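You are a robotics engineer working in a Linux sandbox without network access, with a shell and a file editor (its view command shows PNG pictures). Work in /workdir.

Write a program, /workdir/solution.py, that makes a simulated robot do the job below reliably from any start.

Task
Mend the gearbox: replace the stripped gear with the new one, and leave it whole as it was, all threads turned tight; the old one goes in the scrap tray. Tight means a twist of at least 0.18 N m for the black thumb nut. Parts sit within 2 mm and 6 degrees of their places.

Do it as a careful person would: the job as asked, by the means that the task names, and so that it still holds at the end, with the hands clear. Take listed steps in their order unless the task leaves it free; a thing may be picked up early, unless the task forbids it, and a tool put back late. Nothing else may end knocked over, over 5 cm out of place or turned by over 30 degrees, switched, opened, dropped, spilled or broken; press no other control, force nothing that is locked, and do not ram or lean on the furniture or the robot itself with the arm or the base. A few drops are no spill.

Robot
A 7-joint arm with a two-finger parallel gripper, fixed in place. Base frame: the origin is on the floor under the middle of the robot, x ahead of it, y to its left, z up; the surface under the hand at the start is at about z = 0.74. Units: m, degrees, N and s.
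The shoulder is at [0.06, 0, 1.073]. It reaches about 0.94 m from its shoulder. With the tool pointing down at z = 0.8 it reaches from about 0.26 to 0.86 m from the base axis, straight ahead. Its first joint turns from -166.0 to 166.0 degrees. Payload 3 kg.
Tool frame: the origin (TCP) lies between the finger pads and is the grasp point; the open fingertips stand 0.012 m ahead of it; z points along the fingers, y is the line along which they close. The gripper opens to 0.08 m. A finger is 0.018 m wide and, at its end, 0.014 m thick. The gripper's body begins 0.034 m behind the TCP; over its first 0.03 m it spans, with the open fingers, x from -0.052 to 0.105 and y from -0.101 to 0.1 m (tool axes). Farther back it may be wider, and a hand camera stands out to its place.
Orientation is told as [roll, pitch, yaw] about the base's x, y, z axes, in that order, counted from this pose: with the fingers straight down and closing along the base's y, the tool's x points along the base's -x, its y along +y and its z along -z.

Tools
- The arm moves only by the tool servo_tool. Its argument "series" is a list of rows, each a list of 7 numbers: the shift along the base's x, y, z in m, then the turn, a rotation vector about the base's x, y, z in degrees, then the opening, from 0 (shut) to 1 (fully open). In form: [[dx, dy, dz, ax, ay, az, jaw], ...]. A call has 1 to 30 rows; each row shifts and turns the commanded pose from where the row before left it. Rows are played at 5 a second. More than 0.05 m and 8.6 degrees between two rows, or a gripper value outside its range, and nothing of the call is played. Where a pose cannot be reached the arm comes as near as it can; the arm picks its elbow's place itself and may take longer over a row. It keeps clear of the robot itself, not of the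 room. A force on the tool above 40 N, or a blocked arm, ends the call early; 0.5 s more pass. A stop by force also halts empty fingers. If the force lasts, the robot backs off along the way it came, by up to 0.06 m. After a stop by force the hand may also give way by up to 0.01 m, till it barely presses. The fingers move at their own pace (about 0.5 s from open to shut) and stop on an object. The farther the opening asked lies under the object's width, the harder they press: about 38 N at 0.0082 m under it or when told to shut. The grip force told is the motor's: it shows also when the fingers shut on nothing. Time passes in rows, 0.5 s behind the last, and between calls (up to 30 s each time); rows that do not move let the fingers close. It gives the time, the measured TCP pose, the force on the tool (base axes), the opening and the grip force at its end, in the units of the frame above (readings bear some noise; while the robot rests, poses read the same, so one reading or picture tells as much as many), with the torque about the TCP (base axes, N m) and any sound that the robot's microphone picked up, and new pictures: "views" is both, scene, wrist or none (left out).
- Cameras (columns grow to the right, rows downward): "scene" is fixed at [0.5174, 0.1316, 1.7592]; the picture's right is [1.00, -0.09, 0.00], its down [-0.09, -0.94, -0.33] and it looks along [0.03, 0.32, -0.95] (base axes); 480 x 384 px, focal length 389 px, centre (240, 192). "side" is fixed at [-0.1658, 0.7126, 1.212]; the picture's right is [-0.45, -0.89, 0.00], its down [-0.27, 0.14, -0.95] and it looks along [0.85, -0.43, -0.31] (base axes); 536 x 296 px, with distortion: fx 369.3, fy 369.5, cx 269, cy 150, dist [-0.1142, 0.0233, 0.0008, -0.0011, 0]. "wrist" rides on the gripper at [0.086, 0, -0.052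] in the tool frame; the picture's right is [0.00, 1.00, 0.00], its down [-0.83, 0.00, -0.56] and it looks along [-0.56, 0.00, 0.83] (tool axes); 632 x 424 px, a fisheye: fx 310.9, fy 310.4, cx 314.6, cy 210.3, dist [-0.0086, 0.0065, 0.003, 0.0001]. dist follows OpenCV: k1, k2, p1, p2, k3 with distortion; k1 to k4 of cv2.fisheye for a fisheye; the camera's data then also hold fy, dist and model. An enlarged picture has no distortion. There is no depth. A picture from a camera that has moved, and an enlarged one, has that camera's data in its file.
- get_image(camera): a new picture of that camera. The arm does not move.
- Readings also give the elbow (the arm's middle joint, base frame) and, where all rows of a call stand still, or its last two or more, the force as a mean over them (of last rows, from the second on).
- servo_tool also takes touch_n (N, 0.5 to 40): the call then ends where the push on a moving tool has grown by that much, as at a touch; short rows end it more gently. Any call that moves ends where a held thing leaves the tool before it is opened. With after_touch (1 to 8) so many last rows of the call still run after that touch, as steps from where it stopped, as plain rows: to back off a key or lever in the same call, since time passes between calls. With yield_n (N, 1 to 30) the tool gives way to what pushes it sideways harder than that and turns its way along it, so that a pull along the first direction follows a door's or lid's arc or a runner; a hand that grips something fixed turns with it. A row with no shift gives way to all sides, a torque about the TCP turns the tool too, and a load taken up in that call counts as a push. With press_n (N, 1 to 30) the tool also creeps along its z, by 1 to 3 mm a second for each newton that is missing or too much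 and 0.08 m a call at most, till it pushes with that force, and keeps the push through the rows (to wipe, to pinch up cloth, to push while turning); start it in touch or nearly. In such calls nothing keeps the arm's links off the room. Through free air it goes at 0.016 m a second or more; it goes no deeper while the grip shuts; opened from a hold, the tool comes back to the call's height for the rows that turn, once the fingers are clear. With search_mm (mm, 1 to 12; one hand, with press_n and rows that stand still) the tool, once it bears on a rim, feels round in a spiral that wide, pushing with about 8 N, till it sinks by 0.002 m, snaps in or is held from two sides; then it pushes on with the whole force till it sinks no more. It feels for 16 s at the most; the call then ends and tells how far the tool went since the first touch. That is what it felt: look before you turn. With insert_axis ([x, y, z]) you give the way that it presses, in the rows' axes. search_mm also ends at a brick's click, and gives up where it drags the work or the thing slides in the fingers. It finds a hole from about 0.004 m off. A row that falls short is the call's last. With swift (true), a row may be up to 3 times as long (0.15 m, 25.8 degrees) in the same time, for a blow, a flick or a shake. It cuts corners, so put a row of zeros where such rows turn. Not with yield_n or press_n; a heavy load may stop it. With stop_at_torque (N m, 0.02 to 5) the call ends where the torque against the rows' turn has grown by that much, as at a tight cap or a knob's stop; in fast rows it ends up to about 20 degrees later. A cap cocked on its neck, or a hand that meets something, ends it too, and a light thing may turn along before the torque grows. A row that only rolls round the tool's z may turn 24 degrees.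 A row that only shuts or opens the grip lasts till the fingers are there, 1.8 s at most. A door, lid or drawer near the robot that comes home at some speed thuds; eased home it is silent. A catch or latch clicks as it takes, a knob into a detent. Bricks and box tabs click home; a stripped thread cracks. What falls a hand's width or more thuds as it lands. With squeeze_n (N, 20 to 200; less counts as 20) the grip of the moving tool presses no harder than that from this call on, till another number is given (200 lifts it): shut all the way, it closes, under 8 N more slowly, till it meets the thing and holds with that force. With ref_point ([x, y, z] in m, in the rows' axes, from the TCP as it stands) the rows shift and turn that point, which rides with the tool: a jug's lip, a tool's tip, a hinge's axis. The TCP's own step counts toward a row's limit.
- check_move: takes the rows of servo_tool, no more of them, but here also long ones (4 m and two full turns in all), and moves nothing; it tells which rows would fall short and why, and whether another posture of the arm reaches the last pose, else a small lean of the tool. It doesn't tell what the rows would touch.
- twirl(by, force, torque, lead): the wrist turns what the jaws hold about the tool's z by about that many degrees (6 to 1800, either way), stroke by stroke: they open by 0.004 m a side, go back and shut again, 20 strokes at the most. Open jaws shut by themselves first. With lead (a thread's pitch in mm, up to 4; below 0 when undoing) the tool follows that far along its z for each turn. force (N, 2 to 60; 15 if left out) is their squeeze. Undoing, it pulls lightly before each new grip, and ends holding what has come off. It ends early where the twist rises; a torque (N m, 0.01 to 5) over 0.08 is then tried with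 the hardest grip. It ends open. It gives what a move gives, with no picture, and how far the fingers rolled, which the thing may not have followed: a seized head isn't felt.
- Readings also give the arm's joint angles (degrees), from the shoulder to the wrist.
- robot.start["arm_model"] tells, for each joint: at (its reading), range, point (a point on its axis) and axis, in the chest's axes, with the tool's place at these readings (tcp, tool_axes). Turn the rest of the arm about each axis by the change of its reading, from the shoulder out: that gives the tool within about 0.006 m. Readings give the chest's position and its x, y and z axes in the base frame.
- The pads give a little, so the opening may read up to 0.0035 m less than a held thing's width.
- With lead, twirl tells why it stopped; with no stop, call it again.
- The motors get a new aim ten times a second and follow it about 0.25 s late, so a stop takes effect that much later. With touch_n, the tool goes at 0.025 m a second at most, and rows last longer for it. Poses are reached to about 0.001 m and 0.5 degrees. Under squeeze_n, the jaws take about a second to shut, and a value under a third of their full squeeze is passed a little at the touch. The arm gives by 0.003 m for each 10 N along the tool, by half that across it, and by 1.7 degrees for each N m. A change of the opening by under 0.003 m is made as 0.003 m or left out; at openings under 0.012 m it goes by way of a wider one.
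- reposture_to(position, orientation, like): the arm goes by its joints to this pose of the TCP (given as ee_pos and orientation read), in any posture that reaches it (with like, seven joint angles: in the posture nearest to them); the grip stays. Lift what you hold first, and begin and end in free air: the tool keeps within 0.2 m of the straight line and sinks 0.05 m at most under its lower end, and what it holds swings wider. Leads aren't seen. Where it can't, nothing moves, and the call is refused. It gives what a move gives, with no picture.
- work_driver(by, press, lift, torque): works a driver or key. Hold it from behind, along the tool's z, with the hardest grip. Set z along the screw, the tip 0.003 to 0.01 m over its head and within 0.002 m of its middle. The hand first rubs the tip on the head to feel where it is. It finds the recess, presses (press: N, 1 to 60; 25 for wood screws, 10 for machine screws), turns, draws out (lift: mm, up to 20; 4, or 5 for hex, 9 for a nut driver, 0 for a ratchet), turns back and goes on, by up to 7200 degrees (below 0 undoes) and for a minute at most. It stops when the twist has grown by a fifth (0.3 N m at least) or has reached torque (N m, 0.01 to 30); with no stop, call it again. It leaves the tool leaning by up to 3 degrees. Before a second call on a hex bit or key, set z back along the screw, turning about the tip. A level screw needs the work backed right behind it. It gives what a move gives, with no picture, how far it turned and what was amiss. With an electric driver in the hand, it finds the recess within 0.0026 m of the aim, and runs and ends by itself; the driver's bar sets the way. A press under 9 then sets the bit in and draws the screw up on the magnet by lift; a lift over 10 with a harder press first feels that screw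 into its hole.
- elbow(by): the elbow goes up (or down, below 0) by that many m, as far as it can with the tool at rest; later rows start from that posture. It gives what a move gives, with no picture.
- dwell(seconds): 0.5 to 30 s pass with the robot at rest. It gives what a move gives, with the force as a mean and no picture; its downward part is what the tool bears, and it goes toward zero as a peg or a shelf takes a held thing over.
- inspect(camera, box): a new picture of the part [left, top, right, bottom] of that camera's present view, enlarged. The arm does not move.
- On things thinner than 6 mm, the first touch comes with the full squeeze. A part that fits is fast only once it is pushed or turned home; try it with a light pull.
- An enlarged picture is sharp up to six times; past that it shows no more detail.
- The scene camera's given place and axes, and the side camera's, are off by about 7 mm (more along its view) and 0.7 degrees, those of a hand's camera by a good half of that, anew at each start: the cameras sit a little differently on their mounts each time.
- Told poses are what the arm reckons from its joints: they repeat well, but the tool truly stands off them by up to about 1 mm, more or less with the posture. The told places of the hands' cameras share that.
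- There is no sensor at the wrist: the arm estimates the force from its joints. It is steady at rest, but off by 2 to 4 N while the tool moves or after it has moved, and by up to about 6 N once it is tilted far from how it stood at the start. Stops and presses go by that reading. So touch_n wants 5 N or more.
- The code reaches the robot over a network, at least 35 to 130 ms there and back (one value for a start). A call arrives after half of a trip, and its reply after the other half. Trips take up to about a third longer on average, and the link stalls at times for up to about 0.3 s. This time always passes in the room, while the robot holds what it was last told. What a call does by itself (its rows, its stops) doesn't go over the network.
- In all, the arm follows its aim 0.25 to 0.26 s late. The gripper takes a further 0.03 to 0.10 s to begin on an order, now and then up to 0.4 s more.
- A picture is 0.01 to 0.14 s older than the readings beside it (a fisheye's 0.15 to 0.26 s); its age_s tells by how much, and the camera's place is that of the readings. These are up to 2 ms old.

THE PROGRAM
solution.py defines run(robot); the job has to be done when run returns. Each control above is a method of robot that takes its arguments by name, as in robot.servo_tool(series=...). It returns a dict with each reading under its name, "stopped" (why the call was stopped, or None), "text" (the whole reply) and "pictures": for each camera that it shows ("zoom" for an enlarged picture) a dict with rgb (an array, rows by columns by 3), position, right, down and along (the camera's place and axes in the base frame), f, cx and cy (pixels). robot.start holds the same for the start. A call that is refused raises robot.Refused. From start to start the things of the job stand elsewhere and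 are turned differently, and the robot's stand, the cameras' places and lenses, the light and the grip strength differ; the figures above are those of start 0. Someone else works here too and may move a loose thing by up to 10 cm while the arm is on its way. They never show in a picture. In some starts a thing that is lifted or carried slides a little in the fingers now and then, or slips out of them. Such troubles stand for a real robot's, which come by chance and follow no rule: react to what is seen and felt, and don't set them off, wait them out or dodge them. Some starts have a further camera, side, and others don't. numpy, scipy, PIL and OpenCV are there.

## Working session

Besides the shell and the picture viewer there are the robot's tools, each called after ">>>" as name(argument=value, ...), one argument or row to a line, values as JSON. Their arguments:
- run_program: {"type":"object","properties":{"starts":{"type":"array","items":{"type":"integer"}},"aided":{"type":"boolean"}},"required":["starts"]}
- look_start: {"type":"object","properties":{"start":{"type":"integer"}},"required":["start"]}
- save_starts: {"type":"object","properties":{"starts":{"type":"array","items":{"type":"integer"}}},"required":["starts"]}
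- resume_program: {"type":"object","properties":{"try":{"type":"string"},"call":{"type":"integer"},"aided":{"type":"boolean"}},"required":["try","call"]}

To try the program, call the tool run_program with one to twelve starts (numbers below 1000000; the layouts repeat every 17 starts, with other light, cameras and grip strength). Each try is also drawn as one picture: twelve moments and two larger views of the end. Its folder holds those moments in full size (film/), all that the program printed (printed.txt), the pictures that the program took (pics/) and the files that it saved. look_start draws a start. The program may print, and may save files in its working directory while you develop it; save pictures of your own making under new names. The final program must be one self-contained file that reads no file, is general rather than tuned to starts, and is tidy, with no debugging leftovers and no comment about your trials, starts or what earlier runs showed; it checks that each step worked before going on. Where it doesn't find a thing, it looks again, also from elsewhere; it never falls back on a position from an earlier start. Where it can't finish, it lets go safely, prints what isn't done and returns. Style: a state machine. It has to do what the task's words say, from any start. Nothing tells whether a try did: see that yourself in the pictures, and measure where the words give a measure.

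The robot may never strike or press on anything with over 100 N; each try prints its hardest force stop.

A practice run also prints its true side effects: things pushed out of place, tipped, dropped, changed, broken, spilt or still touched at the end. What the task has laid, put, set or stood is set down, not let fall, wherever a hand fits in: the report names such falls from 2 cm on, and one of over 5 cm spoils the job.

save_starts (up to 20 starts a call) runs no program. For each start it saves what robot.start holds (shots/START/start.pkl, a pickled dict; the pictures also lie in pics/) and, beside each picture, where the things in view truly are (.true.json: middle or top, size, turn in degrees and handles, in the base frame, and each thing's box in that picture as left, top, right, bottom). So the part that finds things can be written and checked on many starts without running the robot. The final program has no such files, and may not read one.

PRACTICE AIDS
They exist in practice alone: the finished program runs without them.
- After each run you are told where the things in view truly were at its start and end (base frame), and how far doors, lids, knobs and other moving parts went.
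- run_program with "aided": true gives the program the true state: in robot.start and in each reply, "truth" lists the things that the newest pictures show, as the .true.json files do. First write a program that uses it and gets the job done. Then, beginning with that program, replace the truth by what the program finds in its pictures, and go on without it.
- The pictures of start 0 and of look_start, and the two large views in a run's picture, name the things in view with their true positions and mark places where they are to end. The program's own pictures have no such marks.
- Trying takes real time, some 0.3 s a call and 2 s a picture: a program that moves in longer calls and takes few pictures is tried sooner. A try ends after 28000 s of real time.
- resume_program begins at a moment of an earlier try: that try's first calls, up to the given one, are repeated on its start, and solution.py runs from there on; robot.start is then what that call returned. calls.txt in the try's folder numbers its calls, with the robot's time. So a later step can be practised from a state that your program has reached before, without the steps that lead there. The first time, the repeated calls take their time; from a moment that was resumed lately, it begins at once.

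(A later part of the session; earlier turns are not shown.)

```bash
cd /workdir && cat src/50_arm.py src/55_parts.py
```

```text
# ---------------------------------------------------------------------------------- the arm

DOWN = np.diag([-1.0, 1.0, -1.0])       # the tool's axes with the fingers straight down
FULL_OPENING = 0.08
FINGERTIP = 0.012
WRIST_REACH = 0.705                     # shoulder to wrist, with the elbow still a little bent
ROLL_LIMITS = (-185.0, 80.0)            # the used part of the last joint's range
ROLL_MIDDLE = -50.0


class Trouble(Exception):
    """A step did not work out as it should."""


def tool_pose(position, yaw, lean=0.0):
    """The tool turned by `yaw`, its fingers leaning by `lean` towards the camera's side."""
    return Pose(position, turn([0, 0, yaw]) @ turn([0, lean, 0]) @ DOWN)


def tool_yaw(pose):
    return bearing(pose.axes[:, 1]) - 90.0


def block(xs, ys, z):
    """Points spread over a level rectangle."""
    spans = [np.linspace(low, high, int(np.ceil((high - low) / 0.008)) + 1) for low, high in (xs, ys)]
    return grid(EAST, spans[0], NORTH, spans[1]) + z * UP


HAND_BODY = np.concatenate([
    block((-0.022, 0.022), (-0.103, 0.103), -0.034), block((-0.03, 0.03), (-0.103, 0.103), -0.1),
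    block((0.07, 0.108), (-0.015, 0.015), -0.044), block((0.02, 0.07), (-0.008, 0.008), -0.06),
    block((-0.053, -0.028), (-0.035, 0.035), -0.04), block((-0.065, 0.065), (-0.08, 0.08), -0.115)[::3]])


def hand_points(opening):
    """The undersides of the hand and its fingers, in the tool's frame."""
    fingers = np.concatenate([block((-0.009, 0.009), (0.0, 0.014), FINGERTIP), block((-0.01, 0.01), (0.014, 0.027), -0.012)])
    fingers = fingers + opening / 2 * NORTH
    return np.concatenate([HAND_BODY, fingers, fingers * [1, -1, 1]])


def quantised(values, step=1e-4):
    """Rows rounded as the robot rounds them, without losing any of their sum."""
    totals = np.round(np.cumsum(values, 0) / step) * step
    return np.diff(totals, axis=0, prepend=0.0)


class Arm:
    """Moves the tool, keeps track of where it was told to be, and takes the pictures."""

    def __init__(self, robot):
        self.robot = robot
        self.reading = robot.start
        self.shoulder = np.add(robot.start["chest position"], robot.start["arm_model"]["point"][0])
        self.aim = self.tool
        self.jaw = min(FULL_OPENING, self.opening)
        self.mount = np.zeros(6)
        wrist = View(robot.start["pictures"]["wrist"])
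        self.wrist, self.camera_seat = wrist, self.tool.inverse() @ wrist.told

    # readings

    @property
    def tool(self):
        axes = Rotation.from_euler("xyz", self.reading["orientation"], degrees=True).as_matrix()
        return Pose(self.reading["ee_pos"], axes @ DOWN)

    @property
    def opening(self):
        return self.reading["opening"]

    @property
    def force(self):
        return np.array(self.reading.get("mean force") or self.reading["wrist_force"], float)

    def azimuth(self, position):
        return bearing(np.subtract(position, self.shoulder))

    def roll_at(self, pose, near=ROLL_MIDDLE):
        """About where the last joint stands with the tool at this pose."""
        return near + wrap(self.azimuth(pose.origin) - tool_yaw(pose) - near)

    @property
    def roll(self):
        return self.roll_at(self.aim, self.reading["joint angles"][6])

    def stretch(self, pose):
        """How far from the shoulder the wrist is with the tool at this pose."""
        fingers = pose.axes[:, 2]
        flange = pose.origin - 0.207 * fingers - self.shoulder
        return float(np.linalg.norm(flange - 0.088 * unit(flange - (flange @ fingers) * fingers)))

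    # moving

    def call(self, name, **arguments):
        self.reading = getattr(self.robot, name)(**arguments)
        return self.reading

    def play(self, rows, **options):
        """Plays rows of shift, turn and opening in metres; tells why they were stopped, if they were."""
        rows = np.array(rows, float)
        rows[:, :3] = quantised(rows[:, :3])
        for first in range(0, len(rows), 30):
            part = rows[first:first + 30]
            series = np.column_stack([part[:, :6], np.clip(part[:, 6] / FULL_OPENING, 0, 1)])
            stopped = self.call("servo_tool", series=series.tolist(), views="none", **options)["stopped"]
            self.jaw = part[-1, 6]
            if stopped:
                self.aim = self.tool
                return stopped
            for row in part:
                self.aim = Pose(self.aim.origin + row[:3], turn(row[3:6]) @ self.aim.axes)
        return None

    def still(self, count=1, jaw=None):
        return [[0, 0, 0, 0, 0, 0, self.jaw if jaw is None else jaw]] * count

    def line_to(self, goal, count, roll=None):
        """Poses from the aim to the goal, the last joint turning inside its range."""
        start = self.aim
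        swing = wrap(self.azimuth(goal.origin) - self.azimuth(start.origin))
        spin = swing - ((self.roll_at(goal) if roll is None else roll) - self.roll)
        rest = Rotation.from_matrix(goal.axes @ (turn([0, 0, spin]) @ start.axes).T).as_rotvec(degrees=True)
        count = max(count, int(np.ceil(np.hypot(spin, np.linalg.norm(rest)) / 8.0)), 1)
        return [Pose(start.origin + part * (goal.origin - start.origin),
                     turn(part * rest) @ turn([0, 0, part * spin]) @ start.axes)
                for part in np.arange(1, count + 1) / count]

    def follow(self, poses, rest=0, jaw=None, **options):
        rows, last = [], self.aim
        jaw = self.jaw if jaw is None else jaw
        for pose in poses:
            twist = Rotation.from_matrix(pose.axes @ last.axes.T).as_rotvec(degrees=True)
            rows.append([*(pose.origin - last.origin), *twist, jaw])
            last = pose
        return self.play(rows + self.still(rest, jaw), **options)

    def move(self, goal, step=0.03, rest=0, jaw=None):
        """A straight move through free air."""
        count = int(np.ceil(np.linalg.norm(goal.origin - self.aim.origin) / step))
        if self.follow(self.line_to(goal, count), rest, jaw):
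            raise Trouble("the arm was stopped: " + self.reading["stopped"])

    def shift(self, vector, **options):
        self.move(Pose(self.aim.origin + vector, self.aim.axes), **options)

    def settle(self, goal, tolerance=0.4 * MM):
        """Takes out what the tool still lacks of a pose that it was sent to."""
        for _ in range(3):
            lack = goal.origin - self.tool.origin
            twist = Rotation.from_matrix(goal.axes @ self.tool.axes.T).as_rotvec(degrees=True)
            if np.hypot(*lack[:2]) < tolerance and np.linalg.norm(twist) < 0.6:
                break
            if np.linalg.norm(lack) > 0.02 or np.linalg.norm(twist) > 8.0:
                raise Trouble("the tool did not get where it was sent")
            self.play([[*0.8 * lack, *0.6 * twist, self.jaw]] + self.still())

    def feel(self, vector, push=6.0):
        """Moves slowly; tells whether something was touched on the way."""
        count = int(np.ceil(np.linalg.norm(vector) / 0.004))
        return bool(self.play([[*np.divide(vector, count), 0, 0, 0, self.jaw]] * count, touch_n=push))

    def open(self, width):
        self.play(self.still(1, width))

    def shut(self, squeeze):
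        self.play(self.still(1, 0.0), squeeze_n=squeeze)

    def roll_rows(self, angle, rise=0.0, pace=23.9):
        """Rows that turn the tool about its own axis, anticlockwise as seen from above."""
        count = int(np.ceil(abs(angle) / pace))
        upward = -self.aim.axes[:, 2]
        return [[*upward * rise / count, *upward * angle / count, self.jaw]] * count

    def regrip(self, width, angle):
        """Opens, turns back and shuts again."""
        turning = [row[:6] + [width] for row in self.roll_rows(angle)]
        if self.play(self.still(1, width) + turning + self.still(1, width) + self.still(1, 0.0)):
            raise Trouble("the hand was stopped: " + self.reading["stopped"])

    def lift_elbow(self):
        """The elbow wanders sideways as the wrist turns; this brings it back on top."""
        side = heading(self.azimuth(self.tool.origin) + 90.0)
        if abs((self.reading["elbow"] - self.shoulder) @ side) > 0.04:
            self.call("elbow", by=0.15)

    def take_posture(self, position):
        """Goes to a place in free air, with the elbow up and the last joint in the middle of its range."""
        azimuth = self.azimuth(position)
        for _ in range(2):
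            try:
                self.call("reposture_to", position=[float(v) for v in position],
                          orientation=[0.0, 0.0, float(wrap(azimuth - ROLL_MIDDLE))],
                          like=[azimuth, 0.0, 0.0, 120.0, 0.0, 60.0, ROLL_MIDDLE])
                break
            except self.robot.Refused:
                self.move(tool_pose(position, azimuth - ROLL_MIDDLE), step=0.04)
                self.call("elbow", by=0.1)
                self.aim = self.tool
        self.aim = self.tool

    def finger_screens(self):
        offset = self.opening / MM / 2
        return [(self.tool, Prism(1.0, low, high, y=side * (offset + out + 7), stretch=(8.5, 6.0)))
                for side in (-1, 1) for low, high, out in [(-7.0, 12.5, 0), (-34.0, -7.0, 9)]]

    # looking

    def picture(self, camera="wrist"):
        mount = self.mount if camera == "wrist" else np.zeros(6)
        return View(self.robot.get_image(camera=camera)["pictures"][camera], mount)

    def enlarged(self, name, view, camera, point, radius):
        """The surroundings of a point, enlarged from the camera that took `view` and now stands at `camera`."""
        size = np.array(view.rgb.shape[1::-1])
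        half = view.lens["f"] * np.arctan2(radius, np.linalg.norm(point - camera.origin))
        half = int(np.clip(half, size[0] / 12 + 1, size[1] / 2))
        u, v = (int(c) for c in np.clip(view.project(point, camera), half, size - half))
        reply = self.robot.inspect(camera=name, box=[u - half, v - half, u + half, v + half])
        return View(reply["pictures"]["zoom"], self.mount if name == "wrist" else np.zeros(6))

    def close_up(self, point, radius):
        return self.enlarged("wrist", self.wrist, (self.tool @ self.camera_seat).moved(self.mount), point, radius)


# ---------------------------------------------------------------------------------- the parts

SEATED, HELD, LOOSE, SCRAPPED, LOST = "on the gearbox", "in the hand", "on the bench", "in the tray", "not found"


def is_yellow(red, yellow, bright):
    return (yellow > 0.25) & (red > -0.08) & (red < 0.3)


def is_orange(red, yellow, bright):
    return (yellow > 0.22) & (red > 0.3)


def is_red(red, yellow, bright):
    return (yellow < 0.22) & (red > 0.35)


def is_blue(red, yellow, bright):
    return (yellow < -0.35) & (red < -0.25)


def is_dark(red, yellow, bright):
    return (yellow < 0.0) & (yellow > -0.45) & (np.abs(red + 0.1) < 0.2) & ((bright < -0.6) | (yellow < -0.17))


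def is_beige(red, yellow, bright):
    return (yellow < -0.04) & (yellow > -0.3) & (red < 0.0) & (bright > -0.6)


@dataclass(eq=False)
class Part:
    name: str
    shape: Shape
    bulk: Prism                 # the room it takes up
    colour: object              # tells its cells in a chart
    width: float = 0.0          # where the fingers take it
    grip_height: float = 0.0    # the tool's height over its underside
    seat_at: tuple = (0.0, 0.0)     # along the plate and over the plate's underside, in mm
    pin_top: float = 0.0        # the top of what it is put on, in mm over the plate's underside
    place: str = SEATED
    pose: Pose = None
    seat: Pose = None
    screwed: bool = False       # for a nut: whether its thread holds it

    @property
    def is_round(self):
        return not any(self.bulk.stretch)

    @property
    def size(self):
        return tuple(2 * (self.bulk.radius + stretch) * MM for stretch in self.bulk.stretch)

    @property
    def opening(self):
        """How wide the fingers are held to go round it."""
        return self.width + 0.012

    @property
    def hull(self):
        return np.concatenate([self.bulk.rim(z, 6.0)[:, 0] for z in (self.bulk.low, self.bulk.high)]) * MM


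def make_parts():
    nuts = [Part(f"{side} thumb nut", NUT, Prism(13.0, 0.0, 14.0), is_dark, 0.0255, 0.0145, (x, 8.0), STUD_TOP,
                 screwed=True) for side, x in zip(("left", "right"), STUDS)]
    plate = Part("top plate", PLATE, PLATE_BODY, is_red, 0.034, 0.0135, (0.0, 0.0), STUD_TOP)
    double = Part("double gear", DOUBLE, Prism(23.0, 0.0, 29.0), is_dark, 0.0155, 0.029, (DOUBLE_SHAFT, -30.0), SHAFT_TOP)
    spacer = Part("spacer", SPACER, Prism(7.0, 0.0, 9.0), is_blue, 0.0135, 0.0135, (OUTPUT_SHAFT, -10.0), SHAFT_TOP)
    old, new = (Part(name, GEAR, Prism(26.0, 0.0, 20.0), colour, 0.0155, 0.022, (OUTPUT_SHAFT, -30.0), SHAFT_TOP, place)
                for name, colour, place in [("stripped gear", is_beige, SEATED), ("new gear", is_yellow, LOST)])
    tray = Part("scrap tray", TRAY, TRAY_BODY, is_orange, place=LOST)
    return nuts, plate, double, spacer, old, new, tray
```

```bash
cd /workdir && cat src/60_job.py src/90_dev.py
```

```text
# ---------------------------------------------------------------------------------- the job

CARRY_SQUEEZE, UNDO_SQUEEZE, TIGHTEN_SQUEEZE = 32.0, 45.0, 38.0
CARRY_HEIGHT = 0.035            # over the bare bench: above any loose part, wherever it may have got to
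PITCH, THREAD_TURNS = 1.0 * MM, 6.0
STROKE, STROKE_START = 239.0, 65.0
TIGHT = 0.3                     # N m at which a stroke stops: well over what the job asks, as readings are rough
GOOD_FIT = 0.45


def level_shifts(reach, step):
    return grid(EAST, steps(reach, step), NORTH, steps(reach, step))


def fit_top(view, guess, reach):
    """The closed gearbox's top near a guess, whichever way round it stands."""
    step = max(1.5 * MM, reach / 14)
    fits = [match(view, CLOSED_TOP, [guess.moved([0, 0, 0, 0, 0, half + a]) for a in steps(8, 2)],
                  level_shifts(reach, step), [0.01, 0.01, 0.01, 1, 1, 2], coarseness=step) for half in (0, 180)]
    return max(fits, key=lambda fit: fit.quality)


class Job:
    """A state machine: each state is a method that returns the next one."""

    def __init__(self, robot):
        self.robot = robot
        self.arm = Arm(robot)
        self.nuts, self.plate, self.double, self.spacer, self.old, self.new, self.tray = make_parts()
        in_the_way = [*self.nuts, self.plate, self.double, self.spacer]
        self.things = in_the_way + [self.old, self.new, self.tray]
        self.steps = ([(part, LOOSE) for part in in_the_way] + [(self.old, SCRAPPED)]
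                      + [(part, SEATED) for part in [self.new] + in_the_way[::-1]])
        self.box = self.bench = self.work_yaw = None
        self.chart = self.clutter = self.furniture = None
        self.held = None                # the carried part's pose in the tool's frame
        self.setbacks = 0

    @property
    def part(self):
        return self.steps[0][0]

    @property
    def goal(self):
        return self.steps[0][1]

    def run(self):
        state = self.find_gearbox
        while state:
            note("STATE", state.__name__, self.steps and self.part.name)
            try:
                state = state()
            except (Trouble, self.robot.Refused) as trouble:
                print(f"Setback in {state.__name__}: {trouble}")
                note("SETBACK", trouble)
                self.setbacks += 1
                if state == self.give_up:
                    break
                state = self.recover if self.setbacks <= 12 and self.chart else self.give_up
        for part, goal in self.steps:
            print(f"Not done: the {part.name} is {part.place}; it was to be put {goal}.")
        if not self.steps:
            print("The gearbox is mended.")

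    # -------------------------------------------------------------- states: getting to know the bench

    def find_gearbox(self):
        arm = self.arm
        for name in ("scene", "wrist"):
            view = View(self.robot.start["pictures"][name])
            for _, guess in sorted(red_bars(view, arm.shoulder), key=lambda bar: bar[0])[:3]:
                fit = fit_top(arm.enlarged(name, view, view.camera, guess.origin, 0.12), guess, 0.02)
                note("coarse", fit.pose.origin, fit.pose.yaw, fit.quality)
                if fit.quality > GOOD_FIT:
                    self.box = Pose.level([*fit.pose.origin[:2], guess.origin[2]], fit.pose.yaw)
                    return self.measure_gearbox
        raise Trouble("the gearbox was not seen")

    def measure_gearbox(self):
        """Views from all round and a touch tell where the gearbox stands and how the camera sits."""
        arm, box = self.arm, self.box
        azimuth = arm.azimuth(box.origin)
        arm.open(FULL_OPENING)
        arm.take_posture(box.origin - 0.22 * heading(azimuth) + 0.22 * UP)
        arm.move(tool_pose(box.origin + 0.16 * UP - 0.03 * heading(azimuth), azimuth - 10), step=0.045, rest=2)
        views = [arm.close_up(box.origin, 0.13)]
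        fits = [fit_top(views[0], box, 0.035)]
        if fits[0].quality < GOOD_FIT:
            raise Trouble("the gearbox was not seen from close by")
        box = Pose.level(fits[0].pose.origin, fits[0].pose.yaw)
        self.work_yaw = min((box.yaw, box.yaw + 180), key=lambda yaw: abs(wrap(azimuth - yaw - ROLL_MIDDLE)))
        for x, yaw in [(0, azimuth - 60), (STUDS[0], azimuth + 20), (0, azimuth + 170),
                       (STUDS[1], self.work_yaw), (0, self.work_yaw)]:
            arm.move(tool_pose(box([x * MM, 0, 0.075]), yaw), rest=2)
            view = arm.close_up(box([x * MM / 3, 0, 0.01]), 0.1)
            fit = fit_top(view, box, 0.02)
            if fit.quality > GOOD_FIT and abs(wrap(fit.pose.yaw - box.yaw)) < 5:
                views.append(view)
                fits.append(fit)
        if len(views) < 4:
            raise Trouble("the gearbox was not seen from enough sides")
        box = self.calibrate(views, fits, None)
        arm.move(tool_pose(box([0.012, 0, 0.008 + FINGERTIP + 0.018]), self.work_yaw), jaw=0.0, rest=1)
        if not arm.feel(-0.036 * UP):
            raise Trouble("the top plate was not felt")
        self.box = self.calibrate(views, fits, arm.tool.origin[2] - FINGERTIP - 0.008)
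        arm.shift(0.04 * UP)
        self.bench = Pose(self.box.origin - PLATE_SEAT * UP, self.box.axes)
        for part in self.things:
            part.seat = self.box.moved([part.seat_at[0] * MM, 0, part.seat_at[1] * MM, 0, 0, 0])
            part.pose = part.seat
        return self.survey

    def calibrate(self, views, fits, height):
        """Fits the wrist camera's seat and the gearbox to all views together."""
        rows = np.concatenate([np.hstack([np.eye(3), -view.told.axes]) for view in views] + [0.1 * np.eye(6)[3:]])
        wanted = np.concatenate([fit.pose.origin for fit in fits] + [np.zeros(3)])
        if height is not None:
            rows, wanted = np.vstack([rows, 100 * np.eye(6)[2]]), np.append(wanted, 100 * height)
        solution = np.linalg.lstsq(rows, wanted, rcond=None)[0]
        fit = refine(views, CLOSED_TOP, Pose.level(solution[:3], fits[-1].pose.yaw),
                     [0.003, 0.003, 0.003 * (height is None), 0, 0, 1], np.array([2, 1.5, 1, 0.7, 0.5, 0.5]) * MM,
                     mount=np.append(solution[3:], np.zeros(3)), mount_spread=[0.005] * 3 + [0.5] * 3)
        note("calib", fit.pose.origin, fit.pose.yaw, fit.mount, fit.quality)
        self.arm.mount = fit.mount
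        return fit.pose

    def survey(self):
        """Charts the bench from above and finds the loose things on it."""
        arm, chart = self.arm, Chart(self.bench)
        away = min((self.box.yaw + 90, self.box.yaw - 90), key=lambda yaw: abs(wrap(yaw - arm.azimuth(self.box.origin))))
        if self.held is None:
            arm.open(FULL_OPENING)
        arm.shift(max(0.0, self.box.origin[2] + 0.09 - arm.aim.origin[2]) * UP + 1e-4 * UP)
        for back in (0.2, 0.0):
            spot = self.box.origin - back * heading(away) + 0.03 * heading(away - 90) + 0.23 * UP
            arm.move(tool_pose(spot, away), step=0.04, rest=2)
            chart.add(arm.picture(), None if self.held is None else (arm.tool @ self.held)(self.part.hull))
        gearbox = np.any([chart.covered(self.box, body, 0.005) for body in GEARBOX_BULK], 0)
        self.locate(chart, gearbox)
        known = [chart.covered(thing.pose, thing.bulk, 0.008) for thing in self.things if thing.place == LOOSE]
        self.chart, self.clutter = chart, chart.clutter(np.any([gearbox] + known, 0))
        if self.furniture is None:
            self.furniture = ndimage.binary_dilation(self.clutter > 0, iterations=3)
        dump("chart", chart=chart, clutter=self.clutter, things=[(t.name, t.place, t.pose) for t in self.things])
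        return self.choose

    def locate(self, chart, gearbox):
        """Gives each loose or missing thing the patch of its colour and size nearest to where it was."""
        pairs = []
        for thing in self.things:
            if thing.place in (LOOSE, LOST):
                ignored = np.zeros_like(gearbox) if self.furniture is None else self.furniture.copy()
                if thing.colour not in (is_yellow, is_orange, is_blue):
                    ignored |= gearbox
                for pose, *sides in chart.patches(thing.colour, thing.shape.height / 2, ignored):
                    misfit = max(abs(side - size) / (0.008 + 0.2 * size) for side, size in zip(sides, thing.size))
                    note("patch", thing.name, self.box.local(pose.origin), np.array(sides), misfit)
                    if misfit < 1.3:
                        pairs.append((apart(pose.origin, thing.pose.origin) + 0.05 * misfit, thing, pose))
                thing.place = LOST
        for _, thing, pose in sorted(pairs, key=lambda pair: pair[0]):
            taken = [other for other in self.things if other.place == LOOSE and other.colour == thing.colour
                     and apart(other.pose.origin, pose.origin) < 0.01]
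            if thing.place == LOST and not taken:
                thing.place, thing.pose = LOOSE, pose

    # -------------------------------------------------------------- states: deciding

    def choose(self):
        while self.steps and self.part.place == self.goal and self.part.screwed == (self.part in self.nuts and self.goal == SEATED):
            self.steps.pop(0)
        if not self.steps:
            return self.withdraw
        part = self.part
        if part.place != HELD:
            self.arm.lift_elbow()
        if part.place == HELD:
            if self.goal == LOOSE or (self.goal == SEATED and self.held_tilt > 10.0):
                return self.park
            return self.scrap if self.goal == SCRAPPED else self.fit
        if part.place == SEATED:
            return self.screw_on if self.goal == SEATED else self.unscrew if part.screwed else self.take_off
        return self.fetch if part.place == LOOSE else self.search

    def recover(self):
        """After a setback: up into free air, and see what the hand still holds."""
        arm, part = self.arm, self.part
        if part.place == HELD and arm.opening < part.width - 0.006:
            part.place, part.pose, self.held = LOST, Pose.level([*arm.tool.origin[:2], self.bench.origin[2]]), None
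        if part.place != HELD:
            arm.open(min(FULL_OPENING, max(arm.opening, part.opening)))
        arm.shift(0.04 * UP, step=0.01)
        return self.choose

    def search(self):
        self.survey()
        if self.part.place == LOST:
            return self.give_up
        return self.choose

    def withdraw(self):
        arm = self.arm
        arm.shift(0.06 * UP, jaw=arm.jaw)
        arm.move(tool_pose(self.box.origin - 0.22 * heading(arm.azimuth(self.box.origin)) + 0.22 * UP, self.work_yaw))
        return None

    def give_up(self):
        return None

    # -------------------------------------------------------------- states: taking apart

    def unscrew(self):
        arm, nut = self.arm, self.part
        self.look_at_seat(nut)
        self.come_round(nut, nut.pose.origin[2], STROKE_START)
        arm.shut(UNDO_SQUEEZE)
        for stroke in range(1, 21):
            self.check_width(nut)
            rise = min(STROKE / 360 * PITCH, nut.seat.origin[2] + THREAD_TURNS * PITCH + nut.grip_height - arm.aim.origin[2])
            if arm.play(arm.roll_rows(STROKE, max(rise, 0.0))):
                raise Trouble("the hand was stopped while undoing a nut")
            if stroke * STROKE > (THREAD_TURNS + 0.4) * 360 and self.comes_free():
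                nut.screwed = False
                nut.pose = Pose.level(nut.seat.origin + THREAD_TURNS * PITCH * UP)
                self.lift(nut)
                return self.choose
            arm.regrip(nut.opening, -STROKE)
        raise Trouble("the nut does not come off")

    def comes_free(self):
        """A light pull: a nut whose thread still holds keeps the hand down."""
        arm = self.arm
        arm.play(arm.still(3))
        height, force = arm.tool.origin[2], arm.force[2]
        arm.play([[0, 0, 1.0 * MM, 0, 0, 0, arm.jaw]] * 3 + arm.still(3))
        free = arm.tool.origin[2] - height > 1.5 * MM and arm.force[2] - force > -6.0
        note("pull", (arm.tool.origin[2] - height) / MM, arm.force[2] - force)
        if not free:
            arm.shift(-3.0 * MM * UP)
        return free

    def take_off(self):
        arm, part = self.arm, self.part
        self.look_at_seat(part)
        self.take(part, tool_pose(part.pose.origin + part.grip_height * UP, self.work_yaw))
        return self.choose

    def park(self):
        """Sets the carried part down on a free piece of the bench."""
        arm, part = self.arm, self.part
        terrain = self.terrain()
        spot = self.free_spot(part, terrain)
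        yaws = self.yaws_at(spot) if part.is_round else [self.work_yaw]
        goal = self.roomiest([self.carrying(spot, yaw) for yaw in yaws], terrain, part.opening)
        self.travel(Pose(goal.origin + CARRY_HEIGHT * UP, goal.axes), terrain)
        arm.shift(-(CARRY_HEIGHT - 0.014) * UP, step=0.007)
        touched = arm.feel(-0.024 * UP)
        self.check_width(part)
        gap = arm.tool.origin[2] - goal.origin[2]
        note("park gap", gap / MM)
        if not touched or gap > 0.011:
            raise Trouble("the place on the bench is not free")
        self.let_go(part, LOOSE)
        return self.choose

    def scrap(self):
        """Lays the stripped gear into the tray."""
        arm, gear, tray = self.arm, self.part, self.tray
        if tray.place == LOST:
            raise Trouble("the scrap tray was not seen")
        terrain = self.terrain(without=tray)
        goal = self.tray_pose(terrain)
        self.travel(Pose(goal.origin + 0.075 * UP, goal.axes), self.terrain())
        if not self.look_at(tray, 0.02):
            self.setbacks += 1
            note("SETBACK tray not there")
            return self.survey if self.setbacks < 12 else self.give_up
        self.look_in_hand()
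        goal = self.tray_pose(terrain)
        self.travel(Pose(goal.origin + 0.03 * UP, goal.axes), self.terrain())
        arm.settle(Pose(goal.origin + 0.03 * UP, goal.axes), 1.5 * MM)
        touched = arm.feel(-0.037 * UP)
        self.check_width(gear)
        note("tray gap", (arm.tool.origin[2] - goal.origin[2]) / MM)
        if not touched or arm.tool.origin[2] - goal.origin[2] > 0.008:
            raise Trouble("the gear did not reach the tray's floor")
        self.let_go(gear, SCRAPPED)
        gear.pose = Pose.level([*gear.pose.origin[:2], self.bench.origin[2] + 0.004])
        arm.shift(0.02 * UP, rest=2, jaw=0.05)
        self.look_at(gear, 0.015)
        note("in tray", tray.pose.local(gear.pose.origin))
        return self.choose

    # -------------------------------------------------------------- states: putting together

    def fetch(self):
        """Picks a part up from the bench."""
        arm, part = self.arm, self.part
        terrain = self.terrain(without=part)
        grip = self.bench_grip(part, terrain)
< truncated lines 303-359 >
...if stops == 3:
                nut.screwed, nut.pose = True, nut.seat
                arm.open(nut.opening)
                arm.shift(0.035 * UP, step=0.01)
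                return self.check_seat
            arm.regrip(nut.opening, arm.roll - start)
        raise Trouble("the nut does not get tight")

    # -------------------------------------------------------------- looking at parts

    def screens(self, part):
        """What may stand between the camera and a part."""
        screens = self.arm.finger_screens() + [(self.box, body) for body in UPRIGHTS]
        for other in self.things:
            if other is not part and other.place in (SEATED, HELD):
                pose = self.arm.tool @ self.held if other.place == HELD else other.pose
                screens += [(pose, body) for body in other.shape.solids]
        return screens

    def look_at(self, part, reach, give=0.0):
        """Measures a part that stands level near where it is thought to be; tells whether it is there."""
        view = self.arm.close_up(part.pose.origin + part.shape.height / 2 * UP, part.size[0] / 2 * 1.15 + reach + 0.004)
        halves = (0, 180) if part is self.plate and part.place == LOOSE else (0,)
        coarseness = (0.7 if part.is_round else 1.2 if part is self.plate else 2.5) * MM
        fits = [match(view, part.shape, [part.pose.moved([0, 0, 0, 0, 0, half + a]) for a in steps(0 if part.is_round else 8, 1.5)],
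                      level_shifts(reach, coarseness), [0.004 - give, 0.004 - give, give, 0, 0, 2 * (not part.is_round)],
                      self.screens(part), coarseness) for half in halves]
        fit = max(fits, key=lambda fit: fit.quality)
        note("look", part.name, (fit.pose.origin - part.pose.origin) / MM, fit.pose.origin, *[f.quality for f in fits])
        dump("look", view=view, shape=part.name, guess=part.pose, fit=fit, screens=self.screens(part), tool=self.arm.tool, box=self.box)
        found = fit.quality > (0.72 if part is self.tray else GOOD_FIT)
        if found:
            part.pose = fit.pose
        return found

    def look_at_seat(self, part):
        """Measures a part on the gearbox, and with it the place where it will have to go back."""
        self.travel(tool_pose(part.pose.origin + (part.grip_height + 0.035) * UP, self.work_yaw), self.terrain(),
                    jaw=part.opening + 0.02)
        if not self.look_at(part, 0.003):
            raise Trouble(f"the {part.name} was not seen on the gearbox")
        if apart(part.pose.origin, part.seat.origin) < 2.0 * MM:
            part.seat = Pose([*part.pose.origin[:2], part.seat.origin[2]], part.seat.axes if part.is_round else part.pose.axes)
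            if part is self.old:
                self.new.seat = part.seat

    def look_in_hand(self):
        """Measures how the carried part sits between the fingers."""
        arm, part, tool = self.arm, self.part, self.arm.tool
        self.check_width(part)
        pose = tool @ self.held
        view = arm.close_up(pose.origin + part.shape.height / 2 * UP, part.size[0] / 2 + 0.012)
        tilts = steps(12.0, 4.0) if part.is_round else steps(8.0, 1.0)
        poses = [tool @ Pose(axes=turn([0, tilt, 0])) @ self.held for tilt in tilts]
        shifts = grid(tool.axes[:, 0], steps(0.01, 0.7 * MM), tool.axes[:, 2], steps(0.01, 0.7 * MM))
        fit = match(view, part.shape, poses, shifts, [0.004, 0.001, 0.004, 0.7, 4.0, 0.7 * (not part.is_round)],
                    self.screens(part))
        seen = tool.inverse() @ fit.pose
        note("hand", part.name, (seen.origin - self.held.origin) / MM, seen.origin / MM, seen.axes[:, 2], fit.quality)
        dump("hand", view=view, shape=part.name, guess=pose, fit=fit, screens=self.screens(part), tool=tool)
        if fit.quality < GOOD_FIT:
            raise Trouble(f"the {part.name} was not seen in the hand")
        self.held = self.unspun(seen) if part.is_round else seen

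    @staticmethod
    def unspun(held):
        """A round part's pose in the hand, turned about its axis so that its y lies along the tool's."""
        axis = held.axes[:, 2]
        across = unit(np.cross(NORTH, axis))
        return Pose(held.origin, np.column_stack([across, np.cross(axis, across), axis]))

    @property
    def held_tilt(self):
        return 180.0 - self.held.tilt

    @property
    def carried_height(self):
        return (self.arm.tool @ self.held).origin[2]

    # -------------------------------------------------------------- taking and leaving parts

    def check_width(self, part):
        if abs(self.arm.opening - part.width) > 0.003:
            raise Trouble(f"the fingers do not hold the {part.name}")

    def come_round(self, nut, height, roll):
        """Brings the open fingers down round a nut on its stud, wound back for a stroke."""
        arm = self.arm
        yaw = arm.azimuth(nut.seat.origin) - roll
        goal = tool_pose([*nut.seat.origin[:2], height + nut.grip_height], yaw)
        arm.move(Pose(goal.origin + 0.025 * UP, goal.axes), jaw=nut.opening, rest=1)
        arm.settle(Pose(goal.origin + 0.025 * UP, goal.axes), 0.8 * MM)
        if arm.feel(-0.025 * UP, 8.0):
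            raise Trouble("the fingers met something at the nut")

    def take(self, part, grip):
        """Closes the fingers on a part and lifts it clear."""
        arm = self.arm
        above = Pose(grip.origin + 0.022 * UP, grip.axes)
        arm.move(Pose([*above.origin[:2], max(above.origin[2], arm.aim.origin[2])], above.axes), jaw=part.opening)
        arm.move(above, step=0.01, rest=1)
        arm.settle(above, 0.8 * MM)
        if arm.feel((grip.origin[2] - arm.tool.origin[2]) * UP, 8.0):
            if arm.tool.origin[2] > grip.origin[2] + 0.003:
                raise Trouble(f"the fingers met something over the {part.name}")
            arm.shift(1.0 * MM * UP)
        arm.shut(CARRY_SQUEEZE)
        self.check_width(part)
        self.lift(part)

    def lift(self, part):
        arm = self.arm
        held = arm.tool.inverse() @ part.pose if part.place == LOOSE or part not in self.nuts else Pose([0, 0, part.grip_height], DOWN)
        held.origin[1] = 0.0
        rise = self.box.origin[2] + part.pin_top * MM + 0.006 - part.pose.origin[2] if part.place == SEATED else 0.02
        self.held, part.place = self.unspun(held) if part.is_round else held, HELD
        note("PICK", part.name)
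        arm.shift(rise * UP, step=0.006)
        self.check_width(part)

    def let_go(self, part, place):
        arm = self.arm
        pose = arm.tool @ self.held
        part.pose = Pose.level([*pose.origin[:2], self.bench.origin[2]], pose.yaw)
        part.place, self.held = place, None
        note("DROP", part.name)
        arm.open(part.opening)
        arm.shift(0.035 * UP, step=0.01)

    # -------------------------------------------------------------- planning

    def terrain(self, without=None):
        bodies = [(thing.pose, thing.bulk) for thing in self.things if thing.place == LOOSE and thing is not without]
        return Terrain(self.chart, self.clutter, bodies + [(self.box, body) for body in GEARBOX_BULK])

    def moving_points(self, opening):
        carried = [] if self.held is None else [self.held(self.part.hull)]
        return np.concatenate([hand_points(opening)] + carried)

    def travel(self, goal, terrain, jaw=None):
        """Goes to a pose as low as is safe, rising over what stands on the way."""
        arm = self.arm
        points = self.moving_points(max(arm.opening, jaw or 0.0))
        path = [arm.aim] + arm.line_to(goal, int(np.ceil(apart(goal.origin, arm.aim.origin) / 0.02)))
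        heights = np.array([pose.origin[2] + max(0.0, terrain.lift_needed(pose(points), CARRY_HEIGHT)) for pose in path])
        index = np.arange(len(path))
        heights = np.max(heights - 0.025 * np.maximum(np.abs(index[:, None] - index) - 1, 0), 1)
        poses, last = [], arm.aim
        for pose in [Pose([*p.origin[:2], z], p.axes) for p, z in zip(path, heights)] + [goal]:
            count = int(np.ceil(np.linalg.norm(pose.origin - last.origin) / 0.035 - 1e-6))
            poses += [Pose(origin, last.axes) for origin in np.linspace(last.origin, pose.origin, count + 1)[1:-1]] + [pose]
            last = pose
        if arm.follow(poses, rest=2, jaw=jaw):
            raise Trouble("the arm was stopped: " + arm.reading["stopped"])

    def yaws_at(self, point):
        return self.arm.azimuth(point) - np.arange(-180.0, ROLL_LIMITS[1], 15.0)

    def roomiest(self, poses, terrain, opening, costs=None):
        """Of several poses for the tool, the one within reach that leaves the hand most room."""
        arm, points = self.arm, hand_points(opening)

        def cost(pose):
            roll = arm.roll_at(pose)
            return (terrain.crowding(pose(points)) + 3000.0 * max(0.0, arm.stretch(pose) - WRIST_REACH)
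                    + 100.0 * (not ROLL_LIMITS[0] <= roll <= ROLL_LIMITS[1])
                    + 0.3 * (180.0 - pose.tilt) + 0.003 * abs(wrap(tool_yaw(pose) - self.work_yaw)))

        totals = np.array([cost(pose) for pose in poses]) + (0.0 if costs is None else np.array(costs))
        best = poses[int(np.argmin(totals))]
        note("plan", self.box.local(best.origin), "roll", arm.roll_at(best), "lean", 180 - best.tilt, "stretch", arm.stretch(best), "crowd", terrain.crowding(best(points)))
        if arm.stretch(best) > WRIST_REACH + 0.012:
            raise Trouble("the place is out of reach")
        return best

    def bench_grip(self, part, terrain):
        """The tool's pose for taking a part from the bench; far out, the fingers have to lean."""
        yaws = self.yaws_at(part.pose.origin) if part.is_round else [part.pose.yaw, part.pose.yaw + 180]
        poses = []
        for lean in steps(33.0, 3.0):
            tip = FINGERTIP * np.cos(np.radians(lean)) + 0.009 * np.sin(np.radians(abs(lean)))
            for yaw in yaws:
                pose = tool_pose(part.pose.origin + (part.grip_height - FINGERTIP + tip) * UP, yaw, lean)
                pose.origin[:2] -= 0.008 * pose.axes[:2, 2]
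                poses.append(pose)
        return self.roomiest(poses, terrain, part.opening)

    def carrying(self, point, yaw, part_yaw=None):
        """The tool's pose that has the carried part stand upright at a point."""
        axes = tool_pose(point, yaw).axes
        if self.held_tilt > 1.2 or not self.part.is_round:
            pivot = np.cross(axes @ self.held.axes[:, 2], UP)
            axes = turn(unit(pivot) * self.held_tilt) @ axes
        if part_yaw is not None and not self.part.is_round:
            axes = turn([0, 0, wrap(part_yaw - Pose(axes=axes @ self.held.axes).yaw)]) @ axes
        return Pose(point - axes @ self.held.origin, axes)

    def free_spot(self, part, terrain):
        """A place on the bench, near the gearbox, with room round the part."""
        arm = self.arm
        local = level_shifts(0.3, 0.01)
        spots = self.bench(local)
        spine = np.linspace(-1, 1, 9)[:, None] * part.bulk.stretch[0] * MM * self.bench.axes[:, 0]
        room = terrain.room_at(spots[:, None] + spine).min(1) - part.size[1] / 2
        reach = np.linalg.norm((spots - arm.shoulder)[:, :2], axis=1)
        beside = GEARBOX_BULK[2].gap(local / MM) * MM
        cost = (np.linalg.norm(spots - part.seat.origin, axis=1) + 10.0 * np.maximum(0.04 - room, 0)
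                + 10.0 * np.maximum(0.12 - beside, 0) + 10.0 * np.maximum(np.abs(reach - 0.57) - 0.15, 0))
        cost[room < 0.012] = np.inf
        if not np.isfinite(cost.min()):
            raise Trouble("there is no room on the bench")
        return spots[np.argmin(cost)]

    def tray_pose(self, terrain):
        """The tool's pose that has the carried gear just touch the tray's floor."""
        tray, hull = self.tray.pose, self.held(self.part.hull)
        nearer = -heading(self.arm.azimuth(tray.origin))
        poses, costs = [], []
        for lean in steps(33.0, 3.0):
            for yaw in self.yaws_at(tray.origin):
                pose = tool_pose([0, 0, 0], yaw, lean)
                gear = pose(hull)
                for inward in (0.0, 0.008):
                    foot = np.array([*gear.mean(0)[:2], gear[:, 2].min()])
                    poses.append(Pose(tray.origin + inward * nearer + 0.004 * UP - foot, pose.axes))
                    costs.append(150.0 * inward)
        return self.roomiest(poses, terrain, self.part.opening, costs)


def run(robot):
    Job(robot).run()

# ---- development only
import pickle as _pickle, time as _time
np.set_printoptions(suppress=True, linewidth=200, precision=4)
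_log = open('log.txt' if '__file__' in globals() and __file__.endswith('solution.py') else '/dev/null', 'w', buffering=1)
def lp(*a): print(*a, file=_log)
def note(*a):
    lp('   #', *[round(x, 3) if isinstance(x, float) else x for x in a])
_truth = [None]
class Logged:
    def __init__(s, r):
        s._r = r; s.start = r.start; s.Refused = r.Refused; s.n = 0
    def __getattr__(s, name):
        def f(**k):
            try: r = getattr(s._r, name)(**k)
            except s.Refused as e:
                lp('REFUSED', name, k, e); raise
            s.n += 1
            if r.get('truth'): _truth[:] = [r['truth']]
            o = {a: b for a, b in k.items() if a not in ('series', 'views')}
            if 'series' in k: o['n'] = len(k['series'])
            if 'ee_pos' in r:
                j = r['joint angles']
                extra = [l for l in r['text'].split('\n') if not l.startswith(('clock', 'ee_pos', 'orientation', 'wrist_force', 'mean force', 'moment', 'opening', 'grasp_force', 'joint angles', 'elbow', 'chest', 'stops so far', 'joints allow'))]
                lp(s.n, name[:5], o, r['clock'], r['ee_pos'], r['orientation'], 'F', r.get('mean force') or r['wrist_force'], 'Mz', r['moment'][2], 'w', r['opening'], r['grasp_force'], 'j', int(j[0]), int(j[2]), int(j[6]), 'e%.2f' % r['elbow'][2], ' | '.join(extra).replace('the force on the tool changed by as much as was asked; the commanded pose now lies on the row', 'TOUCH@').split('@')[0][:200])
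            else: lp(s.n, name, o)
            return r
        return f
_run = run
def run(robot):
    _run(Logged(robot))
_dumps = [0]
def dump(kind, **k):
    _dumps[0] += 1
    def plain(x):
        if isinstance(x, Pose): return ('Pose', x.origin, x.axes)
        if isinstance(x, Prism): return ('Prism', x.radius, x.low, x.high, x.x, x.y, x.stretch)
        if isinstance(x, Fit): return ('Fit', plain(x.pose), x.quality)
        if isinstance(x, View): return ('View', x.lens, cv2.imencode('.png', x.rgb)[1], plain(x.camera))
        if isinstance(x, Chart): return ('Chart', plain(x.frame), x.tints.astype(np.float16), x.seen)
        if isinstance(x, (list, tuple)): return [plain(y) for y in x]
        return x
    k['truth'] = _truth[0]
    lp('   @ dump', _dumps[0], kind)
    with open('d%03d_%s.pkl' % (_dumps[0], kind), 'wb') as f: _pickle.dump({a: plain(b) for a, b in k.items()}, f)
```

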